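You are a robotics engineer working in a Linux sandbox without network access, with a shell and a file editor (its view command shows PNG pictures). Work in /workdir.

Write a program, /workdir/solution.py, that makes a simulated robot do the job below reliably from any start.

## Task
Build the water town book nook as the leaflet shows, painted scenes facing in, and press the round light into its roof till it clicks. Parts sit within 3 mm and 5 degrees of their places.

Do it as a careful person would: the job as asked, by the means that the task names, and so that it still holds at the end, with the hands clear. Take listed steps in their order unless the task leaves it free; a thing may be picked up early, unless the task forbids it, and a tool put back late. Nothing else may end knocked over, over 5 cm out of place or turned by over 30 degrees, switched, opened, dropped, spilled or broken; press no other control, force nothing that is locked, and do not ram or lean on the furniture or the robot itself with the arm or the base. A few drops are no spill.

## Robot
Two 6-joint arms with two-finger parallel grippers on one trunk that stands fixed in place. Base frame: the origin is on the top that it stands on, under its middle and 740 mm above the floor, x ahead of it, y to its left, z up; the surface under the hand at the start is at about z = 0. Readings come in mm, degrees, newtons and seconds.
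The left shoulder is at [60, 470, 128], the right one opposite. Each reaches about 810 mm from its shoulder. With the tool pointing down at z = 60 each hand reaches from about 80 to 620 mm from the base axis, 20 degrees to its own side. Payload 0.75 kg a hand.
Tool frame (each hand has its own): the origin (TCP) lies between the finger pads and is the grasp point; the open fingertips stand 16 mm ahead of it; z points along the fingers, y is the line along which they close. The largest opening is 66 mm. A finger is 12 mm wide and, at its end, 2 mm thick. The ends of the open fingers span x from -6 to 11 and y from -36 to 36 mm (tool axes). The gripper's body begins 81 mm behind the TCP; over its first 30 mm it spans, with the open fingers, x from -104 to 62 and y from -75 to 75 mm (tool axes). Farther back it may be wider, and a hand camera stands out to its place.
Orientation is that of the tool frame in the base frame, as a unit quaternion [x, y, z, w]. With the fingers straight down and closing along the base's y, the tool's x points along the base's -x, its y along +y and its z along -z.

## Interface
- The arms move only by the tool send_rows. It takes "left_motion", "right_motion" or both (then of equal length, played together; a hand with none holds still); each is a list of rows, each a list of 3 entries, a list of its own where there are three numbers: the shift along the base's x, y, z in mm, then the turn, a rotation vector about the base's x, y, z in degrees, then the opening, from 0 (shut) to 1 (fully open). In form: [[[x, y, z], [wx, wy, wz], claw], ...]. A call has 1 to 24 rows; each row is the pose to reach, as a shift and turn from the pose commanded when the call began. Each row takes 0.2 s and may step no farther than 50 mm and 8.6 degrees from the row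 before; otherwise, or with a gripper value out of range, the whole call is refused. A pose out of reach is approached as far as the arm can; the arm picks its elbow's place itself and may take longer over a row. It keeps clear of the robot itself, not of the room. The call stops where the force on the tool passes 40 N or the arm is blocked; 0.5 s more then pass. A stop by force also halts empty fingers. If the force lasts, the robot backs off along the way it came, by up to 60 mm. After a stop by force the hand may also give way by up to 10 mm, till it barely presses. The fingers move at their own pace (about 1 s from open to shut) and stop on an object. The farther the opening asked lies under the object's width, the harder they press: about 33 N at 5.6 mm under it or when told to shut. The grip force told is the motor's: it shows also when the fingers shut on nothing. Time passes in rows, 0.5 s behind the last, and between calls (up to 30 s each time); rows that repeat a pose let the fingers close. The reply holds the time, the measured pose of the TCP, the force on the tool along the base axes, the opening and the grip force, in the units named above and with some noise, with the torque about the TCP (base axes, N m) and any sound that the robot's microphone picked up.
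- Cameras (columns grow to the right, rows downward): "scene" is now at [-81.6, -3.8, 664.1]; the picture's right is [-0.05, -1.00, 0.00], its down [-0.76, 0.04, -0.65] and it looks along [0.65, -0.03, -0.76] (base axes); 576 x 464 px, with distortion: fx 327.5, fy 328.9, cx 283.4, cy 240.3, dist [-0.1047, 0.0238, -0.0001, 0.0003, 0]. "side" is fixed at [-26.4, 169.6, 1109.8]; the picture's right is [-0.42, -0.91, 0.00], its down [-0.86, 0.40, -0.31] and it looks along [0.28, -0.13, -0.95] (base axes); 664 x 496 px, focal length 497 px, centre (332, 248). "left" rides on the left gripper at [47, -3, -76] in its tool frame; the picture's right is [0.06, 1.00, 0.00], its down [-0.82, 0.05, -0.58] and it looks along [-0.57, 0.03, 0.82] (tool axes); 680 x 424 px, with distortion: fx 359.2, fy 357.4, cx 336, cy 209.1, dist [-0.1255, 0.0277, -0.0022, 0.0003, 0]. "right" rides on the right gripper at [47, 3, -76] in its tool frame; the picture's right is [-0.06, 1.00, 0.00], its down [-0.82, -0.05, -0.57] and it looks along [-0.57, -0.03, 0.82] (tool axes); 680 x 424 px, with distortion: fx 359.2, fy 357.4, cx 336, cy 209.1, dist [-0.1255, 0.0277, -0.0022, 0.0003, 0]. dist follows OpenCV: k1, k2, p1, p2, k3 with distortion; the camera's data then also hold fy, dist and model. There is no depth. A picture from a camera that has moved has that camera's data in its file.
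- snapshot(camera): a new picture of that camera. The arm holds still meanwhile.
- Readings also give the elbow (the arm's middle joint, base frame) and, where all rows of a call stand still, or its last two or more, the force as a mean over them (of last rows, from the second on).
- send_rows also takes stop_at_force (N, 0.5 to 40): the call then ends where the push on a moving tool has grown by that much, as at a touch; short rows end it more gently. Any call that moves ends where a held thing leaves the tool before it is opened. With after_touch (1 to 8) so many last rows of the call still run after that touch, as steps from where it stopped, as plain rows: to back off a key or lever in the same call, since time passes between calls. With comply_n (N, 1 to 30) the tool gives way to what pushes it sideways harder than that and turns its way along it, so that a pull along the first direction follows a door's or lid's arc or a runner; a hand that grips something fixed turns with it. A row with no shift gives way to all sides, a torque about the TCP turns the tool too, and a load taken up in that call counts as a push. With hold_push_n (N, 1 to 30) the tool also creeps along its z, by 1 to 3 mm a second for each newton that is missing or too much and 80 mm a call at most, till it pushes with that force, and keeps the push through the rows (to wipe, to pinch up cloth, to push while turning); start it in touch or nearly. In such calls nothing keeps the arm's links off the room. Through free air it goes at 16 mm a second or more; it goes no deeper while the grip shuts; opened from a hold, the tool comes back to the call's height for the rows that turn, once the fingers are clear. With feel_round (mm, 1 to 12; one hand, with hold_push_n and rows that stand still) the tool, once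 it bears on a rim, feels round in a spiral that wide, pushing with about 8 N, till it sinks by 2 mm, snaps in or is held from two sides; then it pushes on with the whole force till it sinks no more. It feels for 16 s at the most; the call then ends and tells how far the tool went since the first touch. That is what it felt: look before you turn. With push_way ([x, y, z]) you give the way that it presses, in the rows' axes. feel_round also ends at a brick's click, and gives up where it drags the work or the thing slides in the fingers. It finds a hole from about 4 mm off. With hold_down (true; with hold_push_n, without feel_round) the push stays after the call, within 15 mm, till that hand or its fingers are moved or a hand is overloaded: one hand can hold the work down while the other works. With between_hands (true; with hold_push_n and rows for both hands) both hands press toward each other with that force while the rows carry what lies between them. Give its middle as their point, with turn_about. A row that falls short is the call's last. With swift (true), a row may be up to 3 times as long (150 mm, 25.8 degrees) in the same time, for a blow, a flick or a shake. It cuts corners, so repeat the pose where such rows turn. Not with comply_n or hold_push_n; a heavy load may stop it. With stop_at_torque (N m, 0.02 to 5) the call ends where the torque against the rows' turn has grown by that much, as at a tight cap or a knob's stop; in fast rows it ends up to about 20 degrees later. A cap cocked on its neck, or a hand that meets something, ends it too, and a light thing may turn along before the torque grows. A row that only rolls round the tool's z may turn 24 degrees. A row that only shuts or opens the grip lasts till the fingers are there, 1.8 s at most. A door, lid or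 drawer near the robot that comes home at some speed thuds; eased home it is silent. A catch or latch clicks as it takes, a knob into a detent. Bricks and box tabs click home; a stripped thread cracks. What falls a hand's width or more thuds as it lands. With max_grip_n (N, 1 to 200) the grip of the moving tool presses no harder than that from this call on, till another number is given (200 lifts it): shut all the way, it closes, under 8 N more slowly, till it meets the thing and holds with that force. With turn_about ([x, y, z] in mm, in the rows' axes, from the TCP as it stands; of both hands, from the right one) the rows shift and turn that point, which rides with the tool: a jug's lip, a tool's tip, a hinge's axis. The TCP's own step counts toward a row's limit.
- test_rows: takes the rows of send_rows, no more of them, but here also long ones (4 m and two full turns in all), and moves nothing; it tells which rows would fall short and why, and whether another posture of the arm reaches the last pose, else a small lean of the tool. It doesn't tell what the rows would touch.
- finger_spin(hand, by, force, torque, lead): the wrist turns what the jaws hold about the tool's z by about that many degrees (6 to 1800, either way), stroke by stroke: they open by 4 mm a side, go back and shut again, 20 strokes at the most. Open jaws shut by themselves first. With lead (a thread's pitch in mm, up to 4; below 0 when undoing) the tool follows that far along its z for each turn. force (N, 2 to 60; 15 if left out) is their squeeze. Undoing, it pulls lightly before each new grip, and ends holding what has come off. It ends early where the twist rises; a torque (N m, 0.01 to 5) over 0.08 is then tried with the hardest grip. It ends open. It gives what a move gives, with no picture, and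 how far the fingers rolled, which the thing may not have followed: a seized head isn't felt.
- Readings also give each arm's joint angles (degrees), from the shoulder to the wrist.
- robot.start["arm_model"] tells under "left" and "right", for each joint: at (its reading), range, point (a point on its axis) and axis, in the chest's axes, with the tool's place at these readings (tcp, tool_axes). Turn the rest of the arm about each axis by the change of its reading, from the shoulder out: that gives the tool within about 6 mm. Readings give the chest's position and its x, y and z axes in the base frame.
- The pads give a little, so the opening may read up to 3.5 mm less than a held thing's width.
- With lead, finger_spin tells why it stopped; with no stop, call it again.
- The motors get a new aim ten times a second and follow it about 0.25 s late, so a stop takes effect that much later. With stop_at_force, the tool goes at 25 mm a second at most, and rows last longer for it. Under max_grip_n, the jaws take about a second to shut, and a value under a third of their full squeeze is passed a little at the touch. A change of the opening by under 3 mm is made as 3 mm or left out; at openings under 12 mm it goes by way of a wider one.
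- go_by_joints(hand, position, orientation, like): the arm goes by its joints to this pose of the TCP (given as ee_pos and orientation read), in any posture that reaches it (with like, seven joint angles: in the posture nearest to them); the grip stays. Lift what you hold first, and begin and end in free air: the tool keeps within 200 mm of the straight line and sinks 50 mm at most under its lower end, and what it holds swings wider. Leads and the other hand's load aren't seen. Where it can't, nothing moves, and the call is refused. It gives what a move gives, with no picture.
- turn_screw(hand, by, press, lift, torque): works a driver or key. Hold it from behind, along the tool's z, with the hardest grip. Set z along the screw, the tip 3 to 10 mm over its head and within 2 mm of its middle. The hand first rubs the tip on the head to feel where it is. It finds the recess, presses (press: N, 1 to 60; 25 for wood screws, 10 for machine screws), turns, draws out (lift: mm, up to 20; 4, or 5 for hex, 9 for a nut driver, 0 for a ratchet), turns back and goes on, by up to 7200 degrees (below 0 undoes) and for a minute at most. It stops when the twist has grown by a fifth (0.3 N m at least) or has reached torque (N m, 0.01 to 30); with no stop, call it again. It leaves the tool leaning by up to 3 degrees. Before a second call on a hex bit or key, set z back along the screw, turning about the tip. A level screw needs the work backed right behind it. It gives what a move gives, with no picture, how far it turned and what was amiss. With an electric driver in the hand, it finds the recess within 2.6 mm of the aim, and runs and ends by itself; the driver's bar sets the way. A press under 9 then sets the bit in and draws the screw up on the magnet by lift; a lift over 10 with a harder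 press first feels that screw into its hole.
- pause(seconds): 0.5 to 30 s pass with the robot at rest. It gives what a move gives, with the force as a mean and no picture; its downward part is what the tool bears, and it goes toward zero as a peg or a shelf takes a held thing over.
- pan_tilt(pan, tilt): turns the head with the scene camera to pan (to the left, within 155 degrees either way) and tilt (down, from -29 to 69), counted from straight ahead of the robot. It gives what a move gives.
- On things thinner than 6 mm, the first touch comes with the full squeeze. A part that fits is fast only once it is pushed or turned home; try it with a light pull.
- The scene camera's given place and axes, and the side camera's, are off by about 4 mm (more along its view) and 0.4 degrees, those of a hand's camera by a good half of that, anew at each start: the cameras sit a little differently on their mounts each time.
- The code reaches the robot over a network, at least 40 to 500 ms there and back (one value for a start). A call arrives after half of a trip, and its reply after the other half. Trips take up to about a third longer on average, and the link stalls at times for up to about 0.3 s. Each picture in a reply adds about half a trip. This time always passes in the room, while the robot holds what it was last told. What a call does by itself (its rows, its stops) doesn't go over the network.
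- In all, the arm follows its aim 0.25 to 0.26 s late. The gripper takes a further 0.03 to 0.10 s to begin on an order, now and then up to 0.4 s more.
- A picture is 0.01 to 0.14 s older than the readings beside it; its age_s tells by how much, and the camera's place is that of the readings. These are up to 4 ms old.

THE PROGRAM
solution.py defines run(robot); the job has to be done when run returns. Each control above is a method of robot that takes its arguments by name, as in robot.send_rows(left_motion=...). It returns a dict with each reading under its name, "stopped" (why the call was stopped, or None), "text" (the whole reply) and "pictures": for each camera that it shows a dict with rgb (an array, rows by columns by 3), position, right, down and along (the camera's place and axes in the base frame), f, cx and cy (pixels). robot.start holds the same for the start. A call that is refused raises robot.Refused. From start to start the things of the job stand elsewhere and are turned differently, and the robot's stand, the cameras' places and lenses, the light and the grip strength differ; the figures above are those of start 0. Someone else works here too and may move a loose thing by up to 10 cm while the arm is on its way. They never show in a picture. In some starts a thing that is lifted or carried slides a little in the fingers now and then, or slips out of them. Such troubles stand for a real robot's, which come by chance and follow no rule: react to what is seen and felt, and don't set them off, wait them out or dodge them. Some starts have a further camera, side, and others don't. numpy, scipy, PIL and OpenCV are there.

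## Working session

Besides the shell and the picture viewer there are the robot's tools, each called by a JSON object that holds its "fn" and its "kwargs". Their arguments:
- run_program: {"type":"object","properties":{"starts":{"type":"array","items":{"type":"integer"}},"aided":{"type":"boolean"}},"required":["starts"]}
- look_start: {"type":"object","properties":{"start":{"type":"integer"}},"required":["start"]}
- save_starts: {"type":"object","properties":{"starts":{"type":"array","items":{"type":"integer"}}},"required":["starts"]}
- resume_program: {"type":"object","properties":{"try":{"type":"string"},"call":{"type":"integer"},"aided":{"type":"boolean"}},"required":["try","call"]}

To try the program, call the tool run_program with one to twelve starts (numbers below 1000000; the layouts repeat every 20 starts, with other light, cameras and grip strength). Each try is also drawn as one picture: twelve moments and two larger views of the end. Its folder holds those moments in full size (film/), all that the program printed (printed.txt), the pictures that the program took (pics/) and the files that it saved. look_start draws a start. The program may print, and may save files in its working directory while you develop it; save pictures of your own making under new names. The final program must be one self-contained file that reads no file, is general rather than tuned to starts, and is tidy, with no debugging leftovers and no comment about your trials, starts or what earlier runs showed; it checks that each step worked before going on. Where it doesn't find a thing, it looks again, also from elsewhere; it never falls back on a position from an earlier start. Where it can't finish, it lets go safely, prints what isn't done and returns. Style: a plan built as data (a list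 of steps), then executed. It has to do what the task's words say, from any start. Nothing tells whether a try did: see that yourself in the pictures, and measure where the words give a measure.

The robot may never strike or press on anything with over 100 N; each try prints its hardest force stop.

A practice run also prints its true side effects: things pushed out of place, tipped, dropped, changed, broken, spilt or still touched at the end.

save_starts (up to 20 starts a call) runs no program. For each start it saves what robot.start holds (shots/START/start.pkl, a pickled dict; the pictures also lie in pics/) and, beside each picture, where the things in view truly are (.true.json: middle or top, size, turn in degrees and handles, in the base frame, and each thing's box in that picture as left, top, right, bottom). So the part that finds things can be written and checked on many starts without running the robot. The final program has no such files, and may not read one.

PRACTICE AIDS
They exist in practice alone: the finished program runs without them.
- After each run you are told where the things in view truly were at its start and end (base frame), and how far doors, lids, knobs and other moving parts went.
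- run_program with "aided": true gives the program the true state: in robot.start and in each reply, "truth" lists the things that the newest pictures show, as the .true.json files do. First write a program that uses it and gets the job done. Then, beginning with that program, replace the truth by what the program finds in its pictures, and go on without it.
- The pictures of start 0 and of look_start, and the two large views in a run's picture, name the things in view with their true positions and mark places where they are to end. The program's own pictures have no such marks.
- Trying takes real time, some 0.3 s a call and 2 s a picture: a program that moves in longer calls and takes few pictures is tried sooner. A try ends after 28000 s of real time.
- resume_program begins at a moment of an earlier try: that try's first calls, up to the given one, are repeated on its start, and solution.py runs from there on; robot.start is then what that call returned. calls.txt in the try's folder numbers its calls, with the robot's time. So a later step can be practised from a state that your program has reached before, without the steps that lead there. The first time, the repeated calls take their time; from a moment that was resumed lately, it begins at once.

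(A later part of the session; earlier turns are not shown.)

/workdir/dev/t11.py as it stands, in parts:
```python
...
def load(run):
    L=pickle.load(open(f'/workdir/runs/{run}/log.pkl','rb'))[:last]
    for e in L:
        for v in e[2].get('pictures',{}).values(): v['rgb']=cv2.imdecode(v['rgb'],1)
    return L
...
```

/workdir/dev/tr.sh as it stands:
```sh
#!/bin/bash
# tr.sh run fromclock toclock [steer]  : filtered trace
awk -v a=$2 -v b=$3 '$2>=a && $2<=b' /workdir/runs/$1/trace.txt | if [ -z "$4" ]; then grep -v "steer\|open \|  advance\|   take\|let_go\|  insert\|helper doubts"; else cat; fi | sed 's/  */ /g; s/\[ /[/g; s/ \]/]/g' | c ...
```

```bash
cd /workdir && cat src/h_arm.py src/g_room.py
```

```text
# ------------------------------------------------------------------ the arms

SHOULDERS = {"left": np.array([60.0, 470, 128]), "right": np.array([60.0, -470, 128])}
MOUNTS = {"left": nudge([46.6, -3, -76, *np.radians([-28.11, -26.45, 83.65])]),
          "right": nudge([46.6, 3, -76, *np.radians([-26.85, -28.52, 90.22])])}
FRICTION = np.array([0.24, 0.15, 0.22, 0.1, 0.1, 0.31]) * DEG  # how far each joint trails its aim
DRAG = np.array([0, 0.065, 0.065, 0, 0, 0]) * DEG  # and how much farther for each N m of the arm's own weight
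DROOP = np.array([0, 0.14, 0.16, 0.6, 0.33, 0]) * DEG  # how far it gives under each N m of that weight
SCATTER = np.array([0.07, 0.12, 0.12, 0, 0, 0.15]) * DEG  # how much less sure its angle is when it has moved
STIFFNESS = np.array([43, 265, 227, 78, 37, 10])  # N m for a radian


def weight_on_joints(joints):
    """About the torque (N m) with which the arm's own weight turns each joint."""
    upper, fore, link, tool = chain(np.zeros(3), joints)
    elbow, wrist = fore[..., :3, 3], link[..., :3, 3]
    hand = 0.009 * 100 * tool[..., :3, 2]
    lower = hand + 0.013 * (wrist - elbow)
    whole = lower + 0.021 * elbow
    return np.stack([(np.cross(moment, -UP) * axis).sum(-1) for moment, axis in (
        (0 * hand, UP), (whole, upper[..., :3, 1]), (lower, fore[..., :3, 1]),
        (hand, fore[..., :3, 2]), (hand, link[..., :3, 1]), (0 * hand, UP))], -1)


class Calibration:
    """How an arm truly stands for given readings, learnt from what its camera sees.

    The values are the joints' offsets, the shoulder's shift, the camera's slip on its mount,
    and how far the joints give under weight.
    """
    DOUBT = np.r_[np.array([1, 0.6, 0.6, 2.2, 2.2, 2.2]) * DEG, 8, 6, 1.2, 2, 2, 2.5,
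                  np.array([0.3, 0.3, 0.3, 0.05, 0.08, 0.4]) * DEG]
    NOISE = np.diag(np.r_[np.full(3, 0.5), np.full(3, 0.12 * DEG)] ** 2)

    def __init__(self, hand):
        self.hand = hand
        self.values, self.spread = np.zeros(len(self.DOUBT)), np.diag(self.DOUBT**2)
        self.seen, self.mount_seen = [], None

    def offsets(self, read, values=None):
        values = self.values if values is None else values
        return values[:6] + weight_on_joints(read) * values[[15, 15, 16, 17, 17, 17]]

    def shoulder(self, values=None):
        return SHOULDERS[self.hand] + (self.values if values is None else values)[6:9]

    def mount(self, values=None):
        return MOUNTS[self.hand] @ nudge((self.values if values is None else values)[9:15])

    def camera(self, read, values=None):
        return chain(self.shoulder(values), read + self.offsets(read, values))[3] @ self.mount(values)

    def misses(self, read, cameras):
        """How the cameras lie off those that the values give, and how that changes with each value."""
        def miss(values):
            off = np.linalg.inv(cameras) @ self.camera(read, values)
            return np.c_[off[:, :3, 3], Rotation.from_matrix(off[:, :3, :3]).as_rotvec()]

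        here, steps = miss(self.values), 0.01 * self.DOUBT
        return here, np.stack([miss(self.values + step) - here for step in np.diag(steps)], -1) / steps

    def doubt(self, reads):
        """How far the camera may be off, for each of some readings."""
        slopes = self.misses(reads, self.camera(reads))[1]
        return slopes @ self.spread @ slopes.swapaxes(1, 2) + self.NOISE

    def learn(self, read=None, camera=None):
        """Takes in a camera pose that was found at these readings."""
        if camera is not None:
            self.seen.append((read, camera.pose, np.linalg.inv(camera.spread + self.NOISE)))
        for _ in range(3):
            normal, pull = np.diag(self.DOUBT**-2), -self.values / self.DOUBT**2
            if self.mount_seen is not None:
                slip, firmness = self.mount_seen
                normal[9:15, 9:15] += firmness
                pull[9:15] += firmness @ (slip - self.values[9:15])
            if self.seen:
                reads, cameras, firmness = map(np.array, zip(*self.seen))
                misses, slopes = self.misses(reads, cameras)
                firmness /= 1 + np.einsum("ni,nij,nj->n", misses, firmness, misses)[:, None, None] / 25
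                normal += np.einsum("nia,nij,njb->ab", slopes, firmness, slopes)
                pull -= np.einsum("nia,nij,nj->a", slopes, firmness, misses)
            self.spread = np.linalg.inv(normal)
            self.values = self.values + self.spread @ pull


class Arm:
    """One arm. Joint angles and poses are the true ones, unless they are called read or aimed."""

    def __init__(self, robot, hand, room):
        self.robot, self.hand, self.room = robot, hand, room
        self.calibration = Calibration(hand)
        self.trim = np.zeros(6)  # what the last moves showed the aim to lack
        self.adrift = True  # whether the aim is only guessed
        self.claw, self.load, self.hold = 1.0, None, None
        self.take_in(robot.start)
        self.aim = chain(SHOULDERS[hand], self.read)[3]
        room.arms[hand] = self

    # What the arm is like

    @property
    def other(self):
        return self.room.arms[OTHER[self.hand]]

    @property
    def shoulder(self):
        return self.calibration.shoulder()

    @property
    def joints(self):
        return self.read + self.calibration.offsets(self.read)

    @property
    def pose(self):
        return self.tool(self.joints)

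    def tool(self, joints):
        return chain(self.shoulder, joints)[3]

    def solve(self, tools):
        return solve_joints(self.shoulder, tools)

    def levers(self, point):
        """How a point on the tool shifts and turns as each joint turns."""
        upper, fore, link, tool = chain(self.shoulder, self.joints)[:, :3]
        axes = np.array([UP, upper[:, 1], fore[:, 1], fore[:, 2], link[:, 1], tool[:, 2]])
        pivots = np.array([upper, upper, fore, link, link, link])[..., 3]
        return np.c_[np.cross(axes, point - pivots), axes].T

    def body(self, joints=None):
        """(shape, pose) of the arm's links and of what it holds."""
        upper, fore, _, tool = chain(self.shoulder, self.joints if joints is None else joints)
        body = [(UPPER_ARM_SHAPE, upper), (FOREARM_SHAPE, fore), (PALM, tool),
                (finger_shape(round(self.opening)), tool)]
        return body + ([(self.load.shape, tool @ self.hold)] if self.load else [])

    def balls(self):
        load = [load_balls(self.load.shape, self.hold)] if self.load else []
        return np.vstack([PALM_BALLS, finger_balls(round(self.opening))] + load)

    def lowest(self, joints):
        balls = self.balls()
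        return (carry(self.tool(joints), balls)[..., 2] - balls[:, 3]).min(1)

    def clearance(self, joints, obstacles, care, balls=None):
        """The room left in each posture, for the forearm and the whole hand or some of its balls."""
        _, fore, _, tool = chain(self.shoulder, joints)
        balls = self.balls() if balls is None else balls
        centres = np.concatenate([carry(tool, balls), carry(fore, FOREARM_BALLS)], axis=1)
        room = clearance(obstacles, centres, np.r_[balls[:, 3], FOREARM_BALLS[:, 3]], care)
        outer = carry(np.linalg.inv(fore) @ tool, PALM_BALLS[:-3])
        outer[..., 2] = np.maximum(outer[..., 2] - FOREARM + 20, 0)
        folded = (np.linalg.norm(outer, axis=-1) - PALM_BALLS[:-3, 3]).min(1) < 36
        return np.where(folded, -1, room)

    # Readings

    def take_in(self, reply):
        reading = frame(Rotation.from_quat(reply[f"{self.hand}_orientation"]).as_matrix(),
                        reply[f"{self.hand}_ee_pos"])
        self.read = solve_joints(SHOULDERS[self.hand], reading)
        self.angles = reply[f"{self.hand}_joint angles"]
        self.opening = reply[f"{self.hand}_gripper_width"]

    # Moving

    def aimed(self, joints, way):
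        """The joint angles to aim at, so that soft joints going that way come to rest at these."""
        read = joints - self.calibration.offsets(joints)
        weight = weight_on_joints(read)
        return read - DROOP * weight + (FRICTION + DRAG * np.abs(weight)) * way + self.trim

    def call(self, control, **arguments):
        try:
            reply = control(**arguments)
        except self.robot.Refused as refusal:
            raise Trouble(f"the {self.hand} arm refused: {refusal}") from refusal
        self.room.take_in(reply)
        return reply

    def send(self, aims):
        """Plays a row of aimed joint angles."""
        poses = list(chain(SHOULDERS[self.hand], np.array(aims))[3])
        rows, last = [], self.aim
        for pose in poses:
            mm, degrees = gap(last, pose)
            count = int(max(mm / 46, degrees / 8)) + 1
            rows += [blend(last, pose, (k + 1) / count) for k in range(count)]
            last = pose
        for first in range(0, len(rows), 24):
            some = rows[first:first + 24]
            motion = [[(pose[:3, 3] - self.aim[:3, 3]).tolist(),
                       Rotation.from_matrix(pose[:3, :3] @ self.aim[:3, :3].T).as_rotvec(degrees=True).tolist(),
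                       self.claw] for pose in some]
            reply = self.call(self.robot.send_rows, **{f"{self.hand}_motion": motion})
            self.aim = some[-1]
            if reply["stopped"]:
                self.aim, self.adrift = chain(SHOULDERS[self.hand], self.aimed(self.joints, 0))[3], True
                raise Stopped(f"the {self.hand} arm stopped: {reply['stopped']}")

    def restart(self):
        """Gives the arm a whole new aim where it stands, so that the aim is known again."""
        aim = chain(SHOULDERS[self.hand], self.aimed(self.joints, 0))[3]
        self.call(self.robot.go_by_joints, hand=self.hand, position=aim[:3, 3].tolist(), like=self.angles,
                  orientation=Rotation.from_matrix(aim[:3, :3]).as_quat().tolist())
        self.aim, self.adrift = aim, False

    def follow(self, path, rest=2):
        """Moves through a row of postures, the first of which is where the arm stands."""
        aims, way = [], np.zeros(6)
        for before, joints in zip(path, path[1:]):
            way = np.clip(way + (joints - before) / (0.05 * DEG), -1, 1)
            aims.append(self.aimed(joints, way))
        self.send(aims + aims[-1:] * rest)

    def margin(self):
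        """The room to keep on the way: more while the arm is not yet calibrated."""
        return 20 + 22 / (1 + len(self.calibration.seen) ** 2)

    def travel(self, goal):
        """Goes to a posture by a free route."""
        corners = route(self, goal, self.margin())
        if corners is None:
            raise Trouble(f"the {self.hand} arm finds no free way")
        self.take_route(corners)

    def take_route(self, corners):
        path, self.trim = [corners[0]], np.zeros(6)
        for start, end in zip(corners, corners[1:]):
            (mm, degrees), swing = gap(*self.tool(np.array([start, end]))), np.abs(end - start).max() / DEG
            count = int(max(mm / 36, degrees / 6.5, swing / 6.5, np.linalg.norm((end - start) * LEVERS) / 60)) + 2
            share = np.linspace(0, 1, count + 1)[1:, None]
            path += list(start + (share - 0.1 * np.sin(2 * np.pi * share)) * (end - start))
        self.follow(np.array(path), rest=3)

    def line(self, start, end, step=8):
        """Joint angles along the straight line between two poses of the tool."""
        mm, degrees = gap(start, end)
        shares = np.linspace(0, 1, int(max(mm / step, 4 * degrees / step)) + 2)
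        return self.solve(np.array([frame(blend(start, end, share)[:3, :3],
                                          start[:3, 3] + share * (end - start)[:3, 3]) for share in shares]))

    def glide(self, goal, step=12, rest=2):
        """Moves the tool straight to a pose, by a step a row."""
        path = self.line(self.pose, goal, step)
        if joint_room(path).min() < -4 or np.abs(np.diff(path, axis=0)).max() > 40 * DEG:
            raise Trouble(f"the {self.hand} arm cannot go straight there")
        self.follow(path, rest)

    def wait(self, seconds=0.5):
        self.call(self.robot.pause, seconds=seconds)

    def stay(self, rows=3):
        self.send([solve_joints(SHOULDERS[self.hand], self.aim)] * rows)

    def open_to(self, width):
        self.claw = float(np.clip(width / FULL_OPENING, 0, 1))
        self.stay()

    def miss(self, goal, point):
        """The shift of a point on the tool, and the turn, that would bring the tool to a pose."""
        move = goal @ inv(self.pose)
        return np.r_[apply(move, point) - point, as_six(move)[3:]]

    def ease(self, aim, rows):
        """Shifts the aim little by little."""
        self.send(list(np.linspace(solve_joints(SHOULDERS[self.hand], self.aim), aim, rows + 1)[1:]) + [aim] * 2)

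    def steer(self, goal, point, weights, free=True):
        """One small move towards a pose, with no more joints than it takes. In free air it corrects the trim."""
        levers, miss = weights[:, None] * self.levers(point), weights * self.miss(goal, point)

        def outcome(used):
            change = np.linalg.lstsq(levers * used, miss, rcond=1e-4)[0] * used
            return ((levers @ change - miss) ** 2).sum() + ((levers * SCATTER * used) ** 2).sum(), change

        _, change = min(map(outcome, itertools.product((0, 1), repeat=6)), key=lambda one: one[0])
        joints = self.joints + change
        if joint_room(joints) < -6 or np.abs(change).max() > 30 * DEG:
            raise Trouble(f"the {self.hand} arm does not reach that far")
        self.ease(self.aimed(joints, np.sign(change)), int(np.linalg.norm(levers @ change) / 3) + 1)
        if free:
            self.trim += np.clip(0.35 * (joints - self.joints) * (change != 0), -0.2 * DEG, 0.2 * DEG)

    def settle(self, goal, point, weights, within, tries=4, free=True):
        """Steers till the tool stands at a pose. The point (in the tool's frame) is the one that matters."""
        for _ in range(tries):
            if np.linalg.norm(weights * self.miss(goal, apply(self.pose, point))) < within:
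                break
            self.steer(goal, apply(self.pose, point), weights, free)

    def bear(self, point, newtons):
        """Presses straight down through a point, with no push to the side."""
        torques = -newtons * self.levers(point)[2] / 1000
        self.ease(self.aimed(self.joints, np.where(np.abs(torques) > 0.5, np.sign(torques), 0)) + torques / STIFFNESS, 4)
# ------------------------------------------------------------------ the room and ways through it

TABLE = ((40, 770), (-640, 640))
LEVERS = np.array([620, 560, 480, 230, 280, 140])  # how far a joint's turn moves the hand, at most
SAFE_HEIGHT = 125
WALL = Shape([(block((TABLE[0][1] + 20, 1200), 2400, (0, 1200)), "any")], spacing=500)
UNSEEN_TALL = Shape([(block((170, 900), 1300, (0, 178)), "any"), (block((540, 900), 1300, (0, 270)), "any")],
                    spacing=500)
UNSEEN_LOW = Shape([(block((130, 900), 1300, (0, 100)), "any")], spacing=500)


class Room:
    """All that is known to stand on the table."""

    def __init__(self):
        self.parts = kit()
        self.plinth = self.parts["plinth"]
        self.board = board_shape()
        self.arms = {}
        self.searching, self.clicked = True, False

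    def take_in(self, reply):
        for arm in self.arms.values():
            arm.take_in(reply)
        self.clicked |= any(sound in str(reply.get("heard")) for sound in ("snap", "click"))

    def things(self, without=()):
        """(shape, pose) of the board and of each part that is not in a hand."""
        things = [(part.shape, part.pose) for part in self.parts.values()
                  if part.pose is not None and part.state != "held" and part not in without]
        return things + [(self.board, self.plinth.pose)] * (self.plinth.pose is not None)

    def obstacles(self, arm, without=()):
        missing = [part.shape.half[2] for part in self.parts.values() if part.pose is None and part not in without]
        unseen = [UNSEEN_TALL if max(missing) > 60 else UNSEEN_LOW] if missing and self.searching else []
        fixed = [(shape, np.eye(4)) for shape in [WALL, MAST] + unseen]
        feet = [(FOOT, shift(*shoulder)) for shoulder in SHOULDERS.values()]
        return self.things(without) + fixed + feet + arm.other.body()

    def floor(self, points):
        """The height of the plinth, the board or the table under some points."""
        if self.plinth.pose is None:
            return np.full(np.shape(points)[:-1], BOARD_TOP)
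        local = apply(inv(self.plinth.pose), points)
        over = [(np.abs(local - shape.middle) < shape.half)[..., :2].all(-1) for shape in (self.plinth.shape, self.board)]
        return np.select(over, (PLINTH_TOP, BOARD_TOP))

    def put_down(self, shape, pose, fall=np.inf):
        """The pose moved up, or down by a fall at most, till the shape touches what is under it."""
        corners = apply(pose, shape.corners)
        floor = self.floor(corners[:, None] + circle(3, 0, 4)).min(1)
        return shift(z=max((floor - corners[:, 2]).max(), -fall)) @ pose


def clearance(obstacles, centres, radii, care=30):
    """For each set of balls, the least distance to the table and the obstacles, up to care."""
    points, radii = centres.reshape(-1, 3), np.tile(radii, len(centres))
    room = np.minimum(points[:, 2] - radii, care)
    if len(points):
        low, high = (points - radii[:, None]).min(0) - care, (points + radii[:, None]).max(0) + care
        for shape, pose in obstacles:
            middle, half = apply(pose, shape.middle), np.abs(pose[:3, :3]) @ shape.half
            if (middle + half > low).all() and (middle - half < high).all():
                room = np.minimum(room, shape.distances(apply(inv(pose), points), radii + room) - radii)
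    return room.reshape(centres.shape[:2]).min(1, initial=care)


def carry(poses, balls):
    """The centres of balls that ride on each of some poses."""
    return balls[:, :3] @ poses[:, :3, :3].swapaxes(1, 2) + poses[:, None, :3, 3]


def straight(start, end, step):
    """Joint angles from one posture to another, so that the hand moves by about a step at most."""
    count = int(np.linalg.norm((end - start) * LEVERS) / step) + 1
    return np.linspace(start, end, count + 1)


def route(arm, goal, margin):
    """Postures that lead the arm to the goal, clear of everything and high where it can; or None."""
    obstacles, ends = arm.room.obstacles(arm), np.array([arm.joints, goal])
    at_ends = np.minimum(arm.clearance(ends, obstacles, care=margin), margin) - 1.5

    def needed(joints):
        away = np.linalg.norm((joints[:, None] - ends) * LEVERS, axis=-1)
        return np.minimum((at_ends + 0.12 * np.maximum(away - 15, 0)).min(1), margin - 0.1)

    def lifted(tool):
        inward = unit((arm.shoulder - tool[:3, 3]) * (1, 1, 0))
        return [shift(*(up * UP + back * way)) @ tool for up in (0, 35, 80, 140, 210)
                for back, way in ((0, inward), (60, -tool[:3, 2]), (70, inward), (160, inward)) if up or back]

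    nodes = np.vstack([ends, arm.solve(np.array([pose for tool in arm.tool(ends) for pose in lifted(tool)]))])
    for count in (25, 120, 300):
        share = RNG.uniform(size=(count, 1))
        spare = share * ends[0] + (1 - share) * ends[1] + RNG.normal(size=(count, 6)) * count**0.5 * 2 * DEG
        spare[:, 1] -= RNG.uniform(0, 40, count) * DEG
        nodes = np.vstack([nodes, spare])
        usable = joint_room(nodes) > 0
        usable[usable] = arm.clearance(nodes[usable], obstacles, care=margin) > needed(nodes[usable])
        usable[:2] = True
        nodes = nodes[usable]
        lowest = arm.lowest(nodes)
        places = arm.tool(nodes)[:, :2, 3]
        sweep = np.linalg.norm(places[:, None] - places, axis=-1) + 80 * np.abs(nodes[:, None] - nodes)[..., 3:].sum(-1)
        cost = (70 + np.linalg.norm((nodes[:, None] - nodes) * LEVERS, axis=-1)
                + sweep * np.maximum(SAFE_HEIGHT - np.minimum(lowest[:, None], lowest), 0) / 20)
        free = set()
        for _ in range(2 * count):
            lengths, before = dijkstra(cost, indices=1, return_predecessors=True)
            if np.isinf(lengths[0]):
                break
            way = [0]
            while way[-1] != 1:
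                way.append(before[way[-1]])
            for a, b in zip(way, way[1:]):
                steps = straight(nodes[a], nodes[b], 0.7 * margin)
                if (a, b) not in free and (arm.clearance(steps, obstacles, care=margin) < needed(steps)).any():
                    cost[a, b] = cost[b, a] = np.inf
                    break
                free.add((a, b))
            else:
                return nodes[way]
    return None
```

```bash
cd /workdir && cat src/k_grips.py src/d_kit.py
```

```text
# ------------------------------------------------------------------ choosing a grip

APPROACH = np.array([shift(z=-back) for back in (0, 8, 22, 50)])
LIFT = 32


def roomiest(arm, grip):
    """The opening that leaves most room on both sides of the fingers, when the hand draws back from where it is."""
    def cost(opening):
        fingers = finger_balls(opening)
        outside = clearance(arm.room.obstacles(arm), carry(arm.pose @ APPROACH, fingers), fingers[:, 3], 12).min()
        return 1 / max(outside, 0.1) + 4 / (opening - grip.width)

    return min(range(grip.loose, grip.wide + 1, 2), key=cost)


def awkwardness(arm, tools, opening, obstacles, fine):
    """What speaks against the open hand going straight to or from each pose, and against lifting it there.

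    For fine work the elbow should be well bent.
    """
    costs, fingers = np.full(len(tools), np.inf), finger_balls(round(opening))
    index = np.flatnonzero((tools[:, 2, 2] < -0.15) & (np.abs(tools[:, 2, 1]) < 0.55))
    ways = np.concatenate([tools[index, None] @ APPROACH, shift(z=LIFT) @ tools[index, None]], axis=1)
    joints = arm.solve(ways)
    room = joint_room(joints).min(1)
    keep = (room > 1) & (np.ptp(joints, axis=1).max(1) < 60 * DEG)
    index, ways, joints, room = index[keep], ways[keep, :-1].reshape(-1, 4, 4), joints[keep, :-1], room[keep]
    by_fingers, by_palm = (np.maximum(clear.reshape(-1, len(APPROACH)).min(1), 1e-9) for clear in (
        clearance(obstacles, carry(ways, fingers), fingers[:, 3], 8),
        arm.clearance(joints.reshape(-1, 6), obstacles, 20, PALM_BALLS)))
    costs[index] = (2 / by_fingers + 6 / by_palm + (9 / room) ** 2 + fine * (32 * DEG / joints[:, 0, 2]) ** 4 * 2
                    + (np.arccos(np.clip(-tools[index, 2, 2], -1, 1)) / (50 * DEG)) ** 2)
    return np.where(costs < 12, costs, np.inf)


def free_spots(room, part, count):
    """Poses on clear and level ground in which a part can be left: lying as it does, or upright if it is squat."""
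    rests = [frame(part.pose[:3, :3])] * bool(abs(part.pose[2, 2]) < 0.5) + [np.eye(4)] * bool(part.shape.half[2] < 30)
    points, spots = cover(part.shape), []
    for (x, y, about), rest in zip(RNG.uniform((150, -330, -180), (520, 420, 180), (1500, 3)), itertools.cycle(rests)):
        pose = room.put_down(part.shape, shift(x, y) @ turn("z", about) @ rest @ shift(*-part.shape.middle))
        around = apply(pose, points)
        floor = room.floor(around[:, None] + circle(15, 0, 4))
        level = floor.min() == floor.max() < PLINTH_TOP
        if level and all(shape.distances(apply(inv(place), around + 12 * UP), 30).min()
                         > (10 if shape is room.board else 28) for shape, place in room.things([part])):
            spots.append(pose)
            if len(spots) == count:
                break
    return spots


@dataclass
class Move:
    """One way of carrying a part: to where it belongs, or to where it can be taken better."""
    cost: float
    arm: Arm
    grip: Grip
    tool: np.ndarray  # in the part's frame
    target: np.ndarray  # of the part
    final: bool


def best_move(room, part, grips, goals, spots):
    """The first of the moves that bring a part to one of its goals most easily, maybe by way of spots; or None."""
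    poses, options = [part.pose, *goals, *spots], []
    final = (0 < np.arange(len(poses))) & (np.arange(len(poses)) <= len(goals))
    for arm, grip in itertools.product(room.arms.values(), grips):
        tools, penalties = map(np.array, zip(*grip.poses()))
        shut, obstacles = finger_balls(round(grip.width + 3)), room.obstacles(arm, [part])
        depths = part.shape.depths(carry(tools, shut).reshape(-1, 3)).min(1).reshape(len(tools), -1)
        table = np.array([awkwardness(arm, pose @ tools, grip.loose if last else grip.wide,
                                      obstacles + [(part.shape, pose)], last) for pose, last in zip(poses, final)])
        table += np.where((depths > shut[:, 3]).all(1), penalties / 2, np.inf)
        options += [(arm, grip, tool, costs) for tool, costs in zip(tools, table.T) if np.isfinite(costs).sum() > 1]
    if not options:
        return None
    table, places = np.array([option[3] for option in options]), np.array(poses)[:, :3, 3]
    steps = np.array([(table + table[:, [k]]).min(0) for k in range(len(poses))])
    steps += np.linalg.norm(places[:, None] - places, axis=-1) / 400
    steps[final] = np.inf
    weights = np.where(final, 1, 0.4)
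    onward = dijkstra((weights * steps + ~final).T, indices=np.flatnonzero(final), min_only=True)
    totals = (weights * steps[0] + ~final + onward)[1:]
    if np.isinf(totals.min()):
        return None
    target = 1 + totals.argmin()
    arm, grip, tool, _ = options[(table[:, 0] + table[:, target]).argmin()]
    return Move(totals.min(), arm, grip, tool, poses[target], final[target])
# ------------------------------------------------------------------ the kit

# Each paint as it looks lit and shaded, in a picture balanced on the plinth's paving.
PALETTE = {
    "any": ((255, 255, 255), (9, 9, 9)),
    "paving": ((185, 186, 180), (95, 96, 92)),
    "canal": ((85, 155, 190), (55, 105, 130)),
    "dark": ((75, 58, 48), (22, 16, 12)),
    "green": ((115, 174, 90), (45, 68, 35)),
    "red": ((200, 76, 66), (92, 27, 23)),
    "orange": ((175, 125, 80), (115, 80, 50)),
    "yellow": ((255, 225, 105), (165, 143, 65)),
    "hull": ((175, 130, 95), (52, 39, 29)),
    "slate": ((90, 92, 96), (30, 30, 30)),
    "ply": ((108, 88, 74), (48, 37, 28)),
    "birch": ((205, 180, 132), (112, 94, 64)),
    "pine": ((180, 145, 108), (80, 58, 35)),
    "tan": ((205, 172, 132), (54, 41, 29)),
    "gold": ((205, 168, 68), (85, 68, 28)),
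    "leaf": ((112, 160, 80), (40, 68, 26)),
    "bark": ((95, 75, 62), (42, 31, 22)),
    "white": ((235, 235, 232), (95, 93, 86)),
    "grey": ((135, 140, 145), (80, 84, 88)),
    "night": ((52, 65, 98), (19, 22, 34)),
    "stone": ((158, 160, 160), (80, 78, 72)),
    "lacquer": ((145, 52, 45), (58, 21, 17)),
    "beam": ((106, 84, 76), (48, 32, 25)),
    "roof": ((95, 99, 110), (30, 31, 35)),
    "ring": ((78, 80, 86), (15, 16, 19)),
    "board": ((160, 152, 132), (95, 90, 77)),
    "table": ((185, 160, 128), (112, 94, 72)),
    "finger": ((80, 80, 80), (14, 14, 14)),
    "jade": ((62, 105, 82), (30, 58, 44)),
    "brick": ((135, 95, 68), (48, 33, 23)),
    "plaster": ((184, 180, 171), (95, 93, 88)),
    "moon": ((195, 190, 145), (120, 115, 85)),
    "hill": ((40, 55, 62), (16, 21, 22)),
    "paper": ((215, 209, 200), (135, 130, 124)),
}
PAINT = {name: index for index, name in enumerate(PALETTE)}
COLOURS = np.array(list(PALETTE.values()), np.float32) / 255

UP, FRONT, BACK = np.array([(0, 0, 1), (-1, 0, 0), (1, 0, 0)])
BOARD_TOP, PLINTH_TOP, PEG, PANEL_TOP = 9, 31, 14, 150
HOLES = {"green": (47, 26), "red": (52, -27), "orange": (-40, 4), "yellow": (-46, -31)}
BRIDGE_X, END_SLOT, SIDE_SLOT = 4, 78, 50
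END_CLIPS = [shift(155, y, BOARD_TOP - PLINTH_TOP) for y in (135, 285)]
WALL_CLIPS = [shift(x, y, BOARD_TOP - PLINTH_TOP) @ turn("z", 90) for x, y in ((30, 385), (40, -385))]


def plinth_shape():
    """The plinth. Its frame is the middle of its top, with x towards the far end of the canal."""
    marks = []
    for side in (-1, 1):
        marks += [(rectangle(8.2, 76.6, 0) + (side * END_SLOT, 0, 0), UP, "dark", "any"),
                  (rectangle(121.2, 8.2, 0) + (0, side * SIDE_SLOT, 0), UP, "dark", "paving"),
                  (rectangle(11.25, 11.25, 0) + (BRIDGE_X, side * 30, 0), UP, "dark", "paving")]
    for colour, at in HOLES.items():
        marks += [(rectangle(11.25, 11.25, 0) + (*at, 0), UP, "dark", colour),
                  (circle(11.1, 0, 24, at), UP, colour, "any")]
    return Shape([(block(180, 124, (-22, 0)), "dark")], marks, [(UP, -1, "paving")], spacing=3)


def board_shape():
    """The board that the plinth is let into, with its holders, in the plinth's frame."""
    holders = [((22, 22, 12), at) for at in
               [(15, 135), (15, 205), (-65, 135), (-65, 205), (-70, -125), (-70, -185)]]
    for side in (-1, 1):
        holders += [((24, 6, 47), (20, -155 + 50 * side)),
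                    ((22, 16, 18), (155, 135 + 26 * side)), ((22, 16, 18), (155, 285 + 26 * side)),
                    ((16, 22, 18), (30 + 42 * side, 385)), ((16, 22, 18), (40 + 42 * side, -385)),
                    ((30, 138, 6), (82 * side, 0))]
    top = BOARD_TOP - PLINTH_TOP
    solids = [(block(x, y, (top, top + z)) + (*at, 0), "pine") for (x, y, z), at in holders]
    return Shape([(block((-110, 190), 840, (-PLINTH_TOP, top)), "board")] + solids, spacing=5)


def leaflet_shape(side=((0, 0), (0, 4), (148, 265), (152, 265), (193, 0))):
    """The leaflet on its stand; its frame is the middle of its lower edge."""
    return Shape([(np.array([(x, y, z) for x, z in side for y in (-210, 210)], float), "paper")], spacing=6)


def peg(at=(0, 0)):
    return tapered([(8, 0), (8, PEG)], at), "tan"


def pagoda_shape():
    solids = [peg(), (turned([(3.2, 87), (3.2, 93), (1, 100)], 12), "gold")]
    for tier in range(4):
        z, room, eave = PEG + 17.9 * tier, 24.2 - 3.3 * tier, 34.6 - 2.86 * tier
        ridge = (room - 3.3, z + 16.7) if tier < 3 else (7, 87)
        solids += [(tapered([(room, max(z - 1.2, PEG)), (room, z + 12.5)]), "lacquer"),
                   (tapered([(eave, z + 12.5), (eave, z + 13.3), ridge]), "slate")]
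    return Shape(solids)


def tree_shape(**options):
    return Shape([peg(), (turned([(8, PEG), (4.6, 19.2)], 16), "bark"),
                  (turned([(4.6, 19.2), (3.85, 48.5)], 16), "bark"),
                  (turned([(17, 48.5), (17.3, 80), (11.6, 90), (4.5, 96)], 24), "leaf")], **options)


def bridge_shape():
    angles = np.radians([0, 22.5, 45, 67.5, 90])
    arch = np.c_[18 * np.cos(angles), PEG + 20 * np.sin(angles)]
    deck = np.c_[arch[:, 0], np.interp(arch[:, 0], (13, 40), (46, 28))]
    pieces = [[arch[0], (40, PEG), (40, 28), deck[0]]]
    pieces += [[*arch[k:k + 2], *deck[k:k + 2]] for k in range(4)]
    solids = [(slab(np.array(piece) * (side, 1), 20), "stone") for piece in pieces for side in (-1, 1)]
    return Shape(solids + [peg(at=(0, -30)), peg(at=(0, 30))])


def boat_shape():
    hull = np.vstack([block(44, 8, (PEG, 23)), block(20, 18, (PEG, 23))])
    canopy = slab(mirrored([(8, 23), (8, 30.2), (5.2, 35), (2, 37)]), 18)
    return Shape([peg(), (hull, "hull"), (canopy, "slate")])


def lamp_shape():
    tiers = [(12.8, PEG, 18.3, "slate"), (5.5, 18.3, 59.3, "slate"), (14, 59.3, 75, "gold"), (14.2, 75, 78, "slate")]
    return Shape([peg()] + [(block(width, width, (low, high)), colour) for width, low, high, colour in tiers])


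def oval_on_face(width, height, z):
    return circle(0.5, -2.5, 40)[:, [2, 0, 1]] * (1, width, height) + (0, 0, z)


def box_on_face(width, height, z, y=0):
    return rectangle(0, width, height) + (-2.5, y, z)


def end_panel_shape(marks, coats):
    """Sky or gate. A panel stands across the x axis, with its painted face towards -x."""
    solids = [(block(5, 73.5, (0, PEG)), "ply"), (block(5, 105, (PEG, 164)), "ply")]
    return Shape(solids, marks, coats + [(BACK, 0, "birch")], spacing=3)


def wall_shape(houses, back, windows):
    solids = [(block(5, 118, (0, PEG)), "ply"), (block(5, 150, (PEG, 152)), "ply")]
    top = np.array([(75, 152), (75, 164), (6.6, 164), (4.4, 161), (4.4, 152)])
    solids += [(slab(top * (side, 1), 5), "ply") for side in (-1, 1)]
    coats = [(FRONT, 0, "slate"), (FRONT, 25, houses), (FRONT, 125, "night"), (BACK, 0, back)]
    marks = [(box_on_face(21.5, 20.8, z, y), FRONT, "gold", "any")
             for y, z in zip(windows, (96.7, 116.7, 103.4, 45.8, 45.8, 45.8))]
    return Shape(solids, marks, coats, spacing=3)


def beam_shape():
    solids = [(block(8, 105, (32.3, 44)), "beam"), (slab(mirrored([(43, 26.4), (47, 32.3)]), 8), "beam")]
    lantern = [(3, 0), (7.5, 4.5), (7.5, 13.5), (3, 18)]
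    return Shape(solids + [(turned(lantern, 16, (0, y)), "red") for y in (-26, 0, 26)])


def roof_shape():
    return Shape([(block(175, 119, (0, 14)), "roof"), (turned([(25, 14), (25, 28)]), "ring")],
                 [(circle(20.5, 28), UP, "any", "ring")], spacing=3)


def light_shape():
    return Shape([(turned([(18, 0), (20, 2), (20, 24.3), (18.3, 26)]), "white")],
                 [(circle(9.1, 26), UP, "grey", "white")])


@dataclass
class Grip:
    """A way to take a part: the fingers close on a point, along the y axis turned by each of the turns."""
    point: tuple
    width: float
    turns: tuple = (90, 270)
    leans: tuple = tuple(range(0, 71, 10))
    reaches: tuple = (8,)
    penalty: float = 0.0
    spare: int = 24  # how much wider than that the hand comes to it

    @property
    def wide(self):
        return min(self.width + self.spare, FULL_OPENING)

    @property
    def loose(self):
        """The least opening with which the hand leaves it."""
        return max(self.width + 6, 15)

    def fills(self, opening):
        """Whether shut fingers that stand so far apart have the part between them."""
        return max(self.width - 5, 0.8) < opening < self.width + 3

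    def poses(self):
        """The tool's poses in the part's frame, and what speaks against each."""
        return [(shift(*self.point) @ turn("z", about) @ turn("y", lean) @ DOWN @ turn("z", flip)
                 @ shift(-PAD_MIDDLE, 0, reach - FINGER_TIP), self.penalty + (self.reaches[0] - reach) / 4)
                for about in self.turns for lean in self.leans for flip in (0, 180) for reach in self.reaches
                if lean or not flip]


@dataclass(eq=False)
class Part:
    """A part of the kit: how it looks, where it belongs, and where it was last seen."""
    name: str
    shape: Shape
    keys: tuple  # its main paints
    place: np.ndarray = None  # in the plinth's frame
    turns: tuple = (0,)  # turns about its upright axis that make no difference
    grips: tuple = ()
    rests: tuple = (np.eye(4),)  # the ways it may lie on the table
    tips: tuple = ((0, 0, 0),)  # the points that have to meet their holes
    depth: float = PEG
    aside: tuple = (0, 0)  # it comes down this far beside its place, clear of its neighbours
    sign: Shape = None  # the piece of it that has its main paints, if not all of it
    foot: Shape = None  # of a ragged round part: the trim piece that shows just how it stands and is turned
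    clips: tuple = ()  # the board's clips that can hold it, in the plinth's frame
    sure: float = 0.53  # the share of its edges that have to show for it to count as found
    there: float = 0.47  # and for it to count as still there
    play: tuple = ((0.3, 0.4, 0.2), (0.2, 1, 0.2))  # how far it may be off when placed (own axes; mm, degrees)
    pose: np.ndarray = None
    state: str = "lost"  # or loose, held, placed
    handled: bool = False

    @property
    def tip(self):
        return np.mean(self.tips, axis=0)

    @property
    def top(self):
        """Its highest corners."""
        return self.shape.corners[self.shape.corners[:, 2] > self.shape.corners[:, 2].max() - 0.1]

    def found_at(self, pose):
        """What seems to stand about upright is taken to stand quite so."""
        level = shift(*apply(pose, self.shape.middle)) @ turn("z", heading(pose)) @ shift(*-self.shape.middle)
        self.pose, self.state = level if is_upright(pose) else pose, "loose"

    def goals(self, plinth):
        return [plinth.pose @ self.place @ turn("z", about) for about in self.turns]

    def goal_near(self, plinth, pose):
        """Its place, turned as nearly like a pose as may be."""
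        goal = min(self.goals(plinth), key=lambda goal: gap(goal, pose)[1])
        return goal @ turn("z", heading(inv(goal) @ pose)) if len(self.turns) > 4 else goal

    def misses(self, pose, goal):
        """How far its tips lie from those at a goal."""
        return apply(pose, self.tips) - apply(goal, self.tips)

    def is_in(self, pose, goal):
        """Whether all its tips have entered their holes."""
        misses = self.misses(pose, goal)
        return misses[:, 2].max() < self.depth - 4 and np.abs(misses[:, :2]).max() < 4.5 and misses[:, 2].min() > -8

    def sits(self, pose, goal):
        """Whether it is home, and upright if it is a panel."""
        lean = (apply(inv(goal) @ pose, self.top)[:, 0] - self.top[:, 0]).mean() if self.clips else 0
        return self.is_in(pose, goal) and max(*self.misses(pose, goal)[:, 2], abs(lean)) < 2.3 and gap(pose, goal)[1] < 9


def kit():
    """The parts, by name."""
    def at(x, y, z=-PEG, about=0):
        return shift(x, y, z) @ turn("z", about)

    half, quarters, round_about = (0, 180), (0, 90, 180, 270), tuple(range(0, 360, 15))
    upright, steep = np.eye(4), tuple(range(0, 91, 10))
    end_grips = [Grip((0, y, 156), 5, reaches=(10,), penalty=abs(y) / 15) for y in (0, -15, 15)]
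    wall_grips = [Grip((0, y, 152), 5, reaches=(12,), penalty=abs(y) / 15) for y in (0, -18, 18)]
    end_tips, wall_tips = [((0, -y, 0), (0, y, 0)) for y in (36, 59)]
    sky = end_panel_shape([(oval_on_face(37.4, 39, 118.5), FRONT, "moon", "night")],
                          [(FRONT, 0, "hill"), (FRONT, 50, "night")])
    gate = end_panel_shape([(oval_on_face(101.8, 114, 83.3), FRONT, "slate", "plaster"),
                            (oval_on_face(90, 102.6, 83.3), FRONT, "any", "slate"),
                            (box_on_face(42, 13, 145.8), FRONT, "dark", "plaster")],
                           [(FRONT, 0, "slate"), (FRONT, 23, "plaster")])
    green = wall_shape("plaster", "jade", (-49, -2.7, 53.8, -48.8, 0.7, 43.2))
    red = wall_shape("brick", "lacquer", (-53.3, 1.2, 41.3, -52, 1.3, 42))
    parts = [
        Part("plinth", plinth_shape(), ("canal",), np.eye(4), state="placed",
             sign=Shape([(block(176, (-15, 19), (-4, 0)), "canal")])),
        Part("leaflet", leaflet_shape(), ("paper",), sign=leaflet_shape([(0, 0), (8, 0), (60, 108), (68, 108)]),
             sure=0.72),
        Part("tree", tree_shape(), ("leaf", "bark"), at(*HOLES["green"]), quarters,
             [Grip((0, 0, 66), 35, round_about, tuple(range(0, 131, 10)), (7, 3)),
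              Grip((0, 0, 36), 8, round_about, tuple(range(60, 131, 10)), (5,), penalty=8)],
             [turn("y", 90), upright], foot=tree_shape(spacing=1, vague="leaf"), there=0.26),
        Part("pagoda", pagoda_shape(), ("lacquer", "slate"), at(*HOLES["red"]), quarters,
             [Grip((0, 0, 80.5), 26, quarters, steep, (10,))], [upright, turn("y", 94.6)]),
        Part("bridge", bridge_shape(), ("stone",), at(BRIDGE_X, 0), half,
             [Grip((0, y, 41), 20, leans=steep, reaches=(6,), penalty=abs(y) / 8) for y in (0, -6, 6)],
             [upright, turn("y", 90)], ((0, -30, 0), (0, 30, 0))),
        Part("boat", boat_shape(), ("hull", "slate"), at(*HOLES["orange"]), half,
             [Grip((0, 0, 24), 18, half, reaches=(6,)), Grip((0, 0, 19), 44, leans=tuple(range(0, 91, 5)), reaches=(4, 2))],
             [upright, turn("x", 90)], sure=0.48, there=0.42),
        Part("lamp", lamp_shape(), ("gold", "slate"), at(*HOLES["yellow"]), quarters,
             [Grip((0, 0, 68), 14, quarters, steep, (8, 4))], [upright, turn("y", 90)]),
        Part("sky", sky, ("night", "hill", "moon"), at(END_SLOT, 0), grips=end_grips, tips=end_tips, aside=(8, 0),
             clips=END_CLIPS),
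        Part("green wall", green, ("plaster", "night", "gold", "jade"), at(0, SIDE_SLOT, about=90),
             grips=wall_grips, tips=wall_tips, aside=(-8, 8), clips=WALL_CLIPS),
        Part("red wall", red, ("brick", "night", "gold", "lacquer"), at(0, -SIDE_SLOT, about=-90),
             grips=wall_grips, tips=wall_tips, aside=(-8, -8), clips=WALL_CLIPS),
        Part("gate", gate, ("plaster", "slate"), at(-END_SLOT, 0), grips=end_grips,
             tips=end_tips, aside=(-10, 0), clips=END_CLIPS,
             sign=Shape([(block(5, 105, (PEG, 45)), "plaster"), (block(5, 105, (132, 164)), "plaster")])),
        Part("beam", beam_shape(), ("beam", "red"), at(0, 0, PANEL_TOP - 44), half,
             [Grip((0, 0, 37), 8, leans=steep)], [upright, turn("y", 96)],
             ((0, -50, 32), (0, 50, 32)), depth=12),
        Part("roof", roof_shape(), ("roof",), at(0, 0, PANEL_TOP - 10), half,
             [Grip((0, 0, 23), 50, round_about, reaches=(6, 3))],
             tips=[(x, y, 0) for x in (-80, 80) for y in (-52, 52)], depth=10, play=((1.5, 1.5, 0.5), 0.4)),
        Part("light", light_shape(), ("white", "grey"), at(0, 0, PANEL_TOP + 4), tuple(range(0, 360, 45)),
             [Grip((0, 0, 22), 40, round_about, reaches=(5, 2))], [upright, turn("x", 90)]),
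    ]
    return {part.name: part for part in parts}
```

```bash
cd /workdir && bash dev/tr.sh 013_start218 530 660 s | head -90; ls runs/013_start218 | grep -v '^o[0-9]' | tr '\n' ' '
```

```text
 235 538.9 move boat left cost 7.0 lean 60 [290. 263. 9.]
 238 548.9 locate o30 0.68 [2.5 -3. -0.6] [0.3 -0.2 0.1]
 241 551.4 locate o31 0.71 [-0.2 0.7 0.2] [0.4 -0. -0.2]
 242 553.0 steer l [3.2 -13.2 -17.5] [-0.5 -0.3 -0.2] -> [2.6 -11.6 -16.3] [-0.5 -0.3 -0.1] F [0.1 2.5 3.2]
 243 555.4 steer l [2.6 -11.6 -16.3] [-0.5 -0.3 -0.1] -> [3. -11.3 -16.1] [-0.5 -0.3 -0.1] F [-0.8 1.8 3.7]
 244 556.6 steer l [4.8 -16.1 -22.2] [-0.5 -0.3 -0.1] -> [5. -16. -22.1] [-0.4 -0.4 -0.2] F [-0.4 0.2 3.1]
 245 559.6 steer l [5. -16. -22.1] [-0.4 -0.4 -0.2] -> [6.4 -14.6 -21.3] [-0.3 -0.6 -0.] F [2. 1.9 0.6]
 246 562.4 steer l [6.4 -14.6 -21.3] [-0.3 -0.6 -0.] -> [7. -13.9 -21.5] [-0.3 -0.4 -0.] F [1.4 2.2 1.3]
 247 564.4 open l 0 -> 0.0
 249 567.5 open l 66 -> 66.1
 249 567.5 TROUBLE in take the fingers have missed the boat
 249 567.5 recover
 250 570.1 advance
 250 570.1 find_again
 257 578.4 found 4 views; missing []
 257 578.4 take
 259 582.1 move boat left cost 7.4 lean 60 [188. 131. 0.]
 262 588.0 locate o32 0.61 [0.4 -0.8 0.3] [-1.3 -0.2 -0.8]
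 266 592.4 locate o33 0.67 [-0.3 -0.8 0.2] [-0.2 -0. -0.1]
 266 592.4 TROUBLE in steer the left arm does not reach that far
 266 592.4 recover
 266 592.4 advance
 266 592.4 take
 268 596.0 move boat left cost 7.3 lean 60 [181. 129. 0.]
 271 601.8 locate o34 0.53 [-2.1 -0.3 -0.5] [0.3 -0.2 1.]
 271 601.8 TROUBLE in take the left arm cannot go straight there
 271 601.8 recover
 271 601.8 advance
 271 601.8 take
 273 604.0 move boat left cost 6.9 lean 55 [153. 87. 0.]
 276 607.2 locate o35 0.57 [-1.1 0.4 -0.] [2.1 0.7 -0.7]
 276 607.2 TROUBLE in take the left arm cannot go straight there
 276 607.2 recover
 276 607.2 advance
 276 607.2 take
 278 609.2 move boat left cost 7.2 lean 60 [299. 192. 9.]
 281 612.5 locate o36 0.54 [0.3 -0.8 -0.1] [-0.3 0.1 -0.6]
 281 612.5 TROUBLE in take the left arm cannot go straight there
 281 612.5 recover
 281 612.5 advance
 281 612.5 take
 283 614.6 move boat left cost 7.3 lean 60 [178. 71. 0.]
 286 617.9 locate o37 0.54 [-0.4 -0.3 1.] [0.2 0.2 -0.7]
 290 624.3 locate o38 0.56 [3.1 -2.4 0.5] [-0.3 -0.3 0.3]
 290 624.3 TROUBLE in steer the left arm does not reach that far
 290 624.3 recover
 290 624.3 advance
 290 624.3 take
 292 629.7 move boat left cost 7.9 lean 60 [191. 119. 0.]
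 295 634.1 locate o39 0.52 [-2.5 0.2 -0.8] [1.6 1.5 -0.9]
 295 634.1 TROUBLE in take the left arm cannot go straight there
 295 634.1 recover
 295 634.1 FAILED boat
 295 634.1 recover
 297 639.5 advance
 297 639.5 take
 299 641.5 move lamp right cost 2.5 lean 20 final
 302 648.4 locate o40 0.7 [0.1 1. -1.1] [-0.2 0.2 -0.]
 305 651.3 locate o41 0.76 [-0.1 -0.1 -0.2] [-0.1 0. -0.]
 306 653.5 steer r [-0.6 4. -12.9] [-0. -0.2 0.1] -> [-0.8 -0.1 -1.7] [-1.8 0.1 -0.2] F [2.3 5.9 2.]
 307 654.6 steer r [-0.8 -0.1 -1.7] [-1.8 0.1 -0.2] -> [0.7 -0.9 -1.7] [-1.8 -0.4 -0.1] F [1. 5. 1.4]
 308 656.4 steer r [0.7 1.8 -9.2] [-1.8 -0.4 -0.1] -> [-0.4 -0.8 -0.5] [-2.2 -0.4 -0.1] F [-0.7 -0.6 2.]
 309 657.6 steer r [-0.4 -0.8 -0.5] [-2.2 -0.4 -0.1] -> [0.8 1.4 0.6] [-1.5 -0.6 -0.1] F [-3. -6.7 -1.9]
 310 658.8 steer r [0.8 1.4 0.6] [-1.5 -0.6 -0.1] -> [-0.7 -0.1 -0.3] [-2. -0.3 -0.2] F [-0.3 0.5 0.1]
calls.txt film film.png log.pkl pics printed.txt solution.py state_beam.pkl state_boat.pkl state_bridge.pkl state_gate.pkl state_green_wall.pkl state_lamp.pkl state_light.pkl state_pagoda.pkl state_red_wall.pkl state_roof.pkl state_sky.pkl state_tree.pkl studies.pkl trace.txt 
```

```bash
cd /workdir && export OMP_NUM_THREADS=1 OPENBLAS_NUM_THREADS=1 && cat dev/rec.py | head -50; python - <<'E'
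import pickle, numpy as np
log=pickle.load(open('runs/013_start218/log.pkl','rb'))
print(type(log), len(log))
for i in range(236,250):
    e=log[i]
    print(i, [type(x) for x in e] if isinstance(e,(tuple,list)) else e.keys())
    break
E
sed -n 236,252p runs/013_start218/calls.txt | cut -c1-260
```

```text
import pickle, time, traceback
np.set_printoptions(suppress=True, linewidth=200, precision=2)
class Recorder:
    def __init__(s, robot):
        s._r = robot; s.Refused = robot.Refused; s.start = robot.start; s.log = [('start', {}, s._pack(robot.start), {})]; s.note = {}; s.clock = 0
    def _pack(s, rep):
        rep = dict(rep)
        rep['pictures'] = {k: dict(v, rgb=cv2.imencode('.png', v['rgb'])[1]) for k, v in rep.get('pictures', {}).items()}
        return rep
    def __getattr__(s, name):
        def call(**kw):
            try: rep = getattr(s._r, name)(**kw)
            except s.Refused as e:
                s.log.append((name, kw, {'refused': str(e)}, {})); print('REFUSED', name, e); raise
            s.clock = rep.get('clock', s.clock)
            odd = {k: v for k, v in rep.items() if v and not k.startswith(('left', 'right', 'chest', 'head')) and k not in ('text', 'clock', 'truth', 'pictures')}
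            if odd and 'note' in globals(): note('    REPLY', name, odd)
            s.log.append((name, kw, s._pack(rep), {h: a.aim.copy() for h, a in s.note.items()}))
            return rep
        return call
def recorded(job):
    def run(robot):
        if type(robot).__name__ == 'Replay': return job(robot)
        rec = Recorder(robot); t = time.process_time()
        try: job(rec)
        except Exception: print(traceback.format_exc()[-1500:])
        finally: pickle.dump(rec.log, open('log.pkl', 'wb')); print('calls', len(rec.log), 'clock', rec.clock, 'cpu', round(time.process_time() - t))
    return run
<class 'list'> 763
236 [<class 'str'>, <class 'dict'>, <class 'dict'>, <class 'dict'>]
236 548.9 s send_rows
237 549.0 s snapshot
238 550.3 s send_rows
239 551.4 s pause
240 551.5 s snapshot
241 553.0 s send_rows
242 555.4 s send_rows
243 556.6 s send_rows
244 559.6 s send_rows
245 562.4 s send_rows
246 564.4 s send_rows
247 565.5 s send_rows
248 567.5 s send_rows
249 570.1 s send_rows
250 573.3 s send_rows
251 573.4 s snapshot
252 577.2 s send_rows
```

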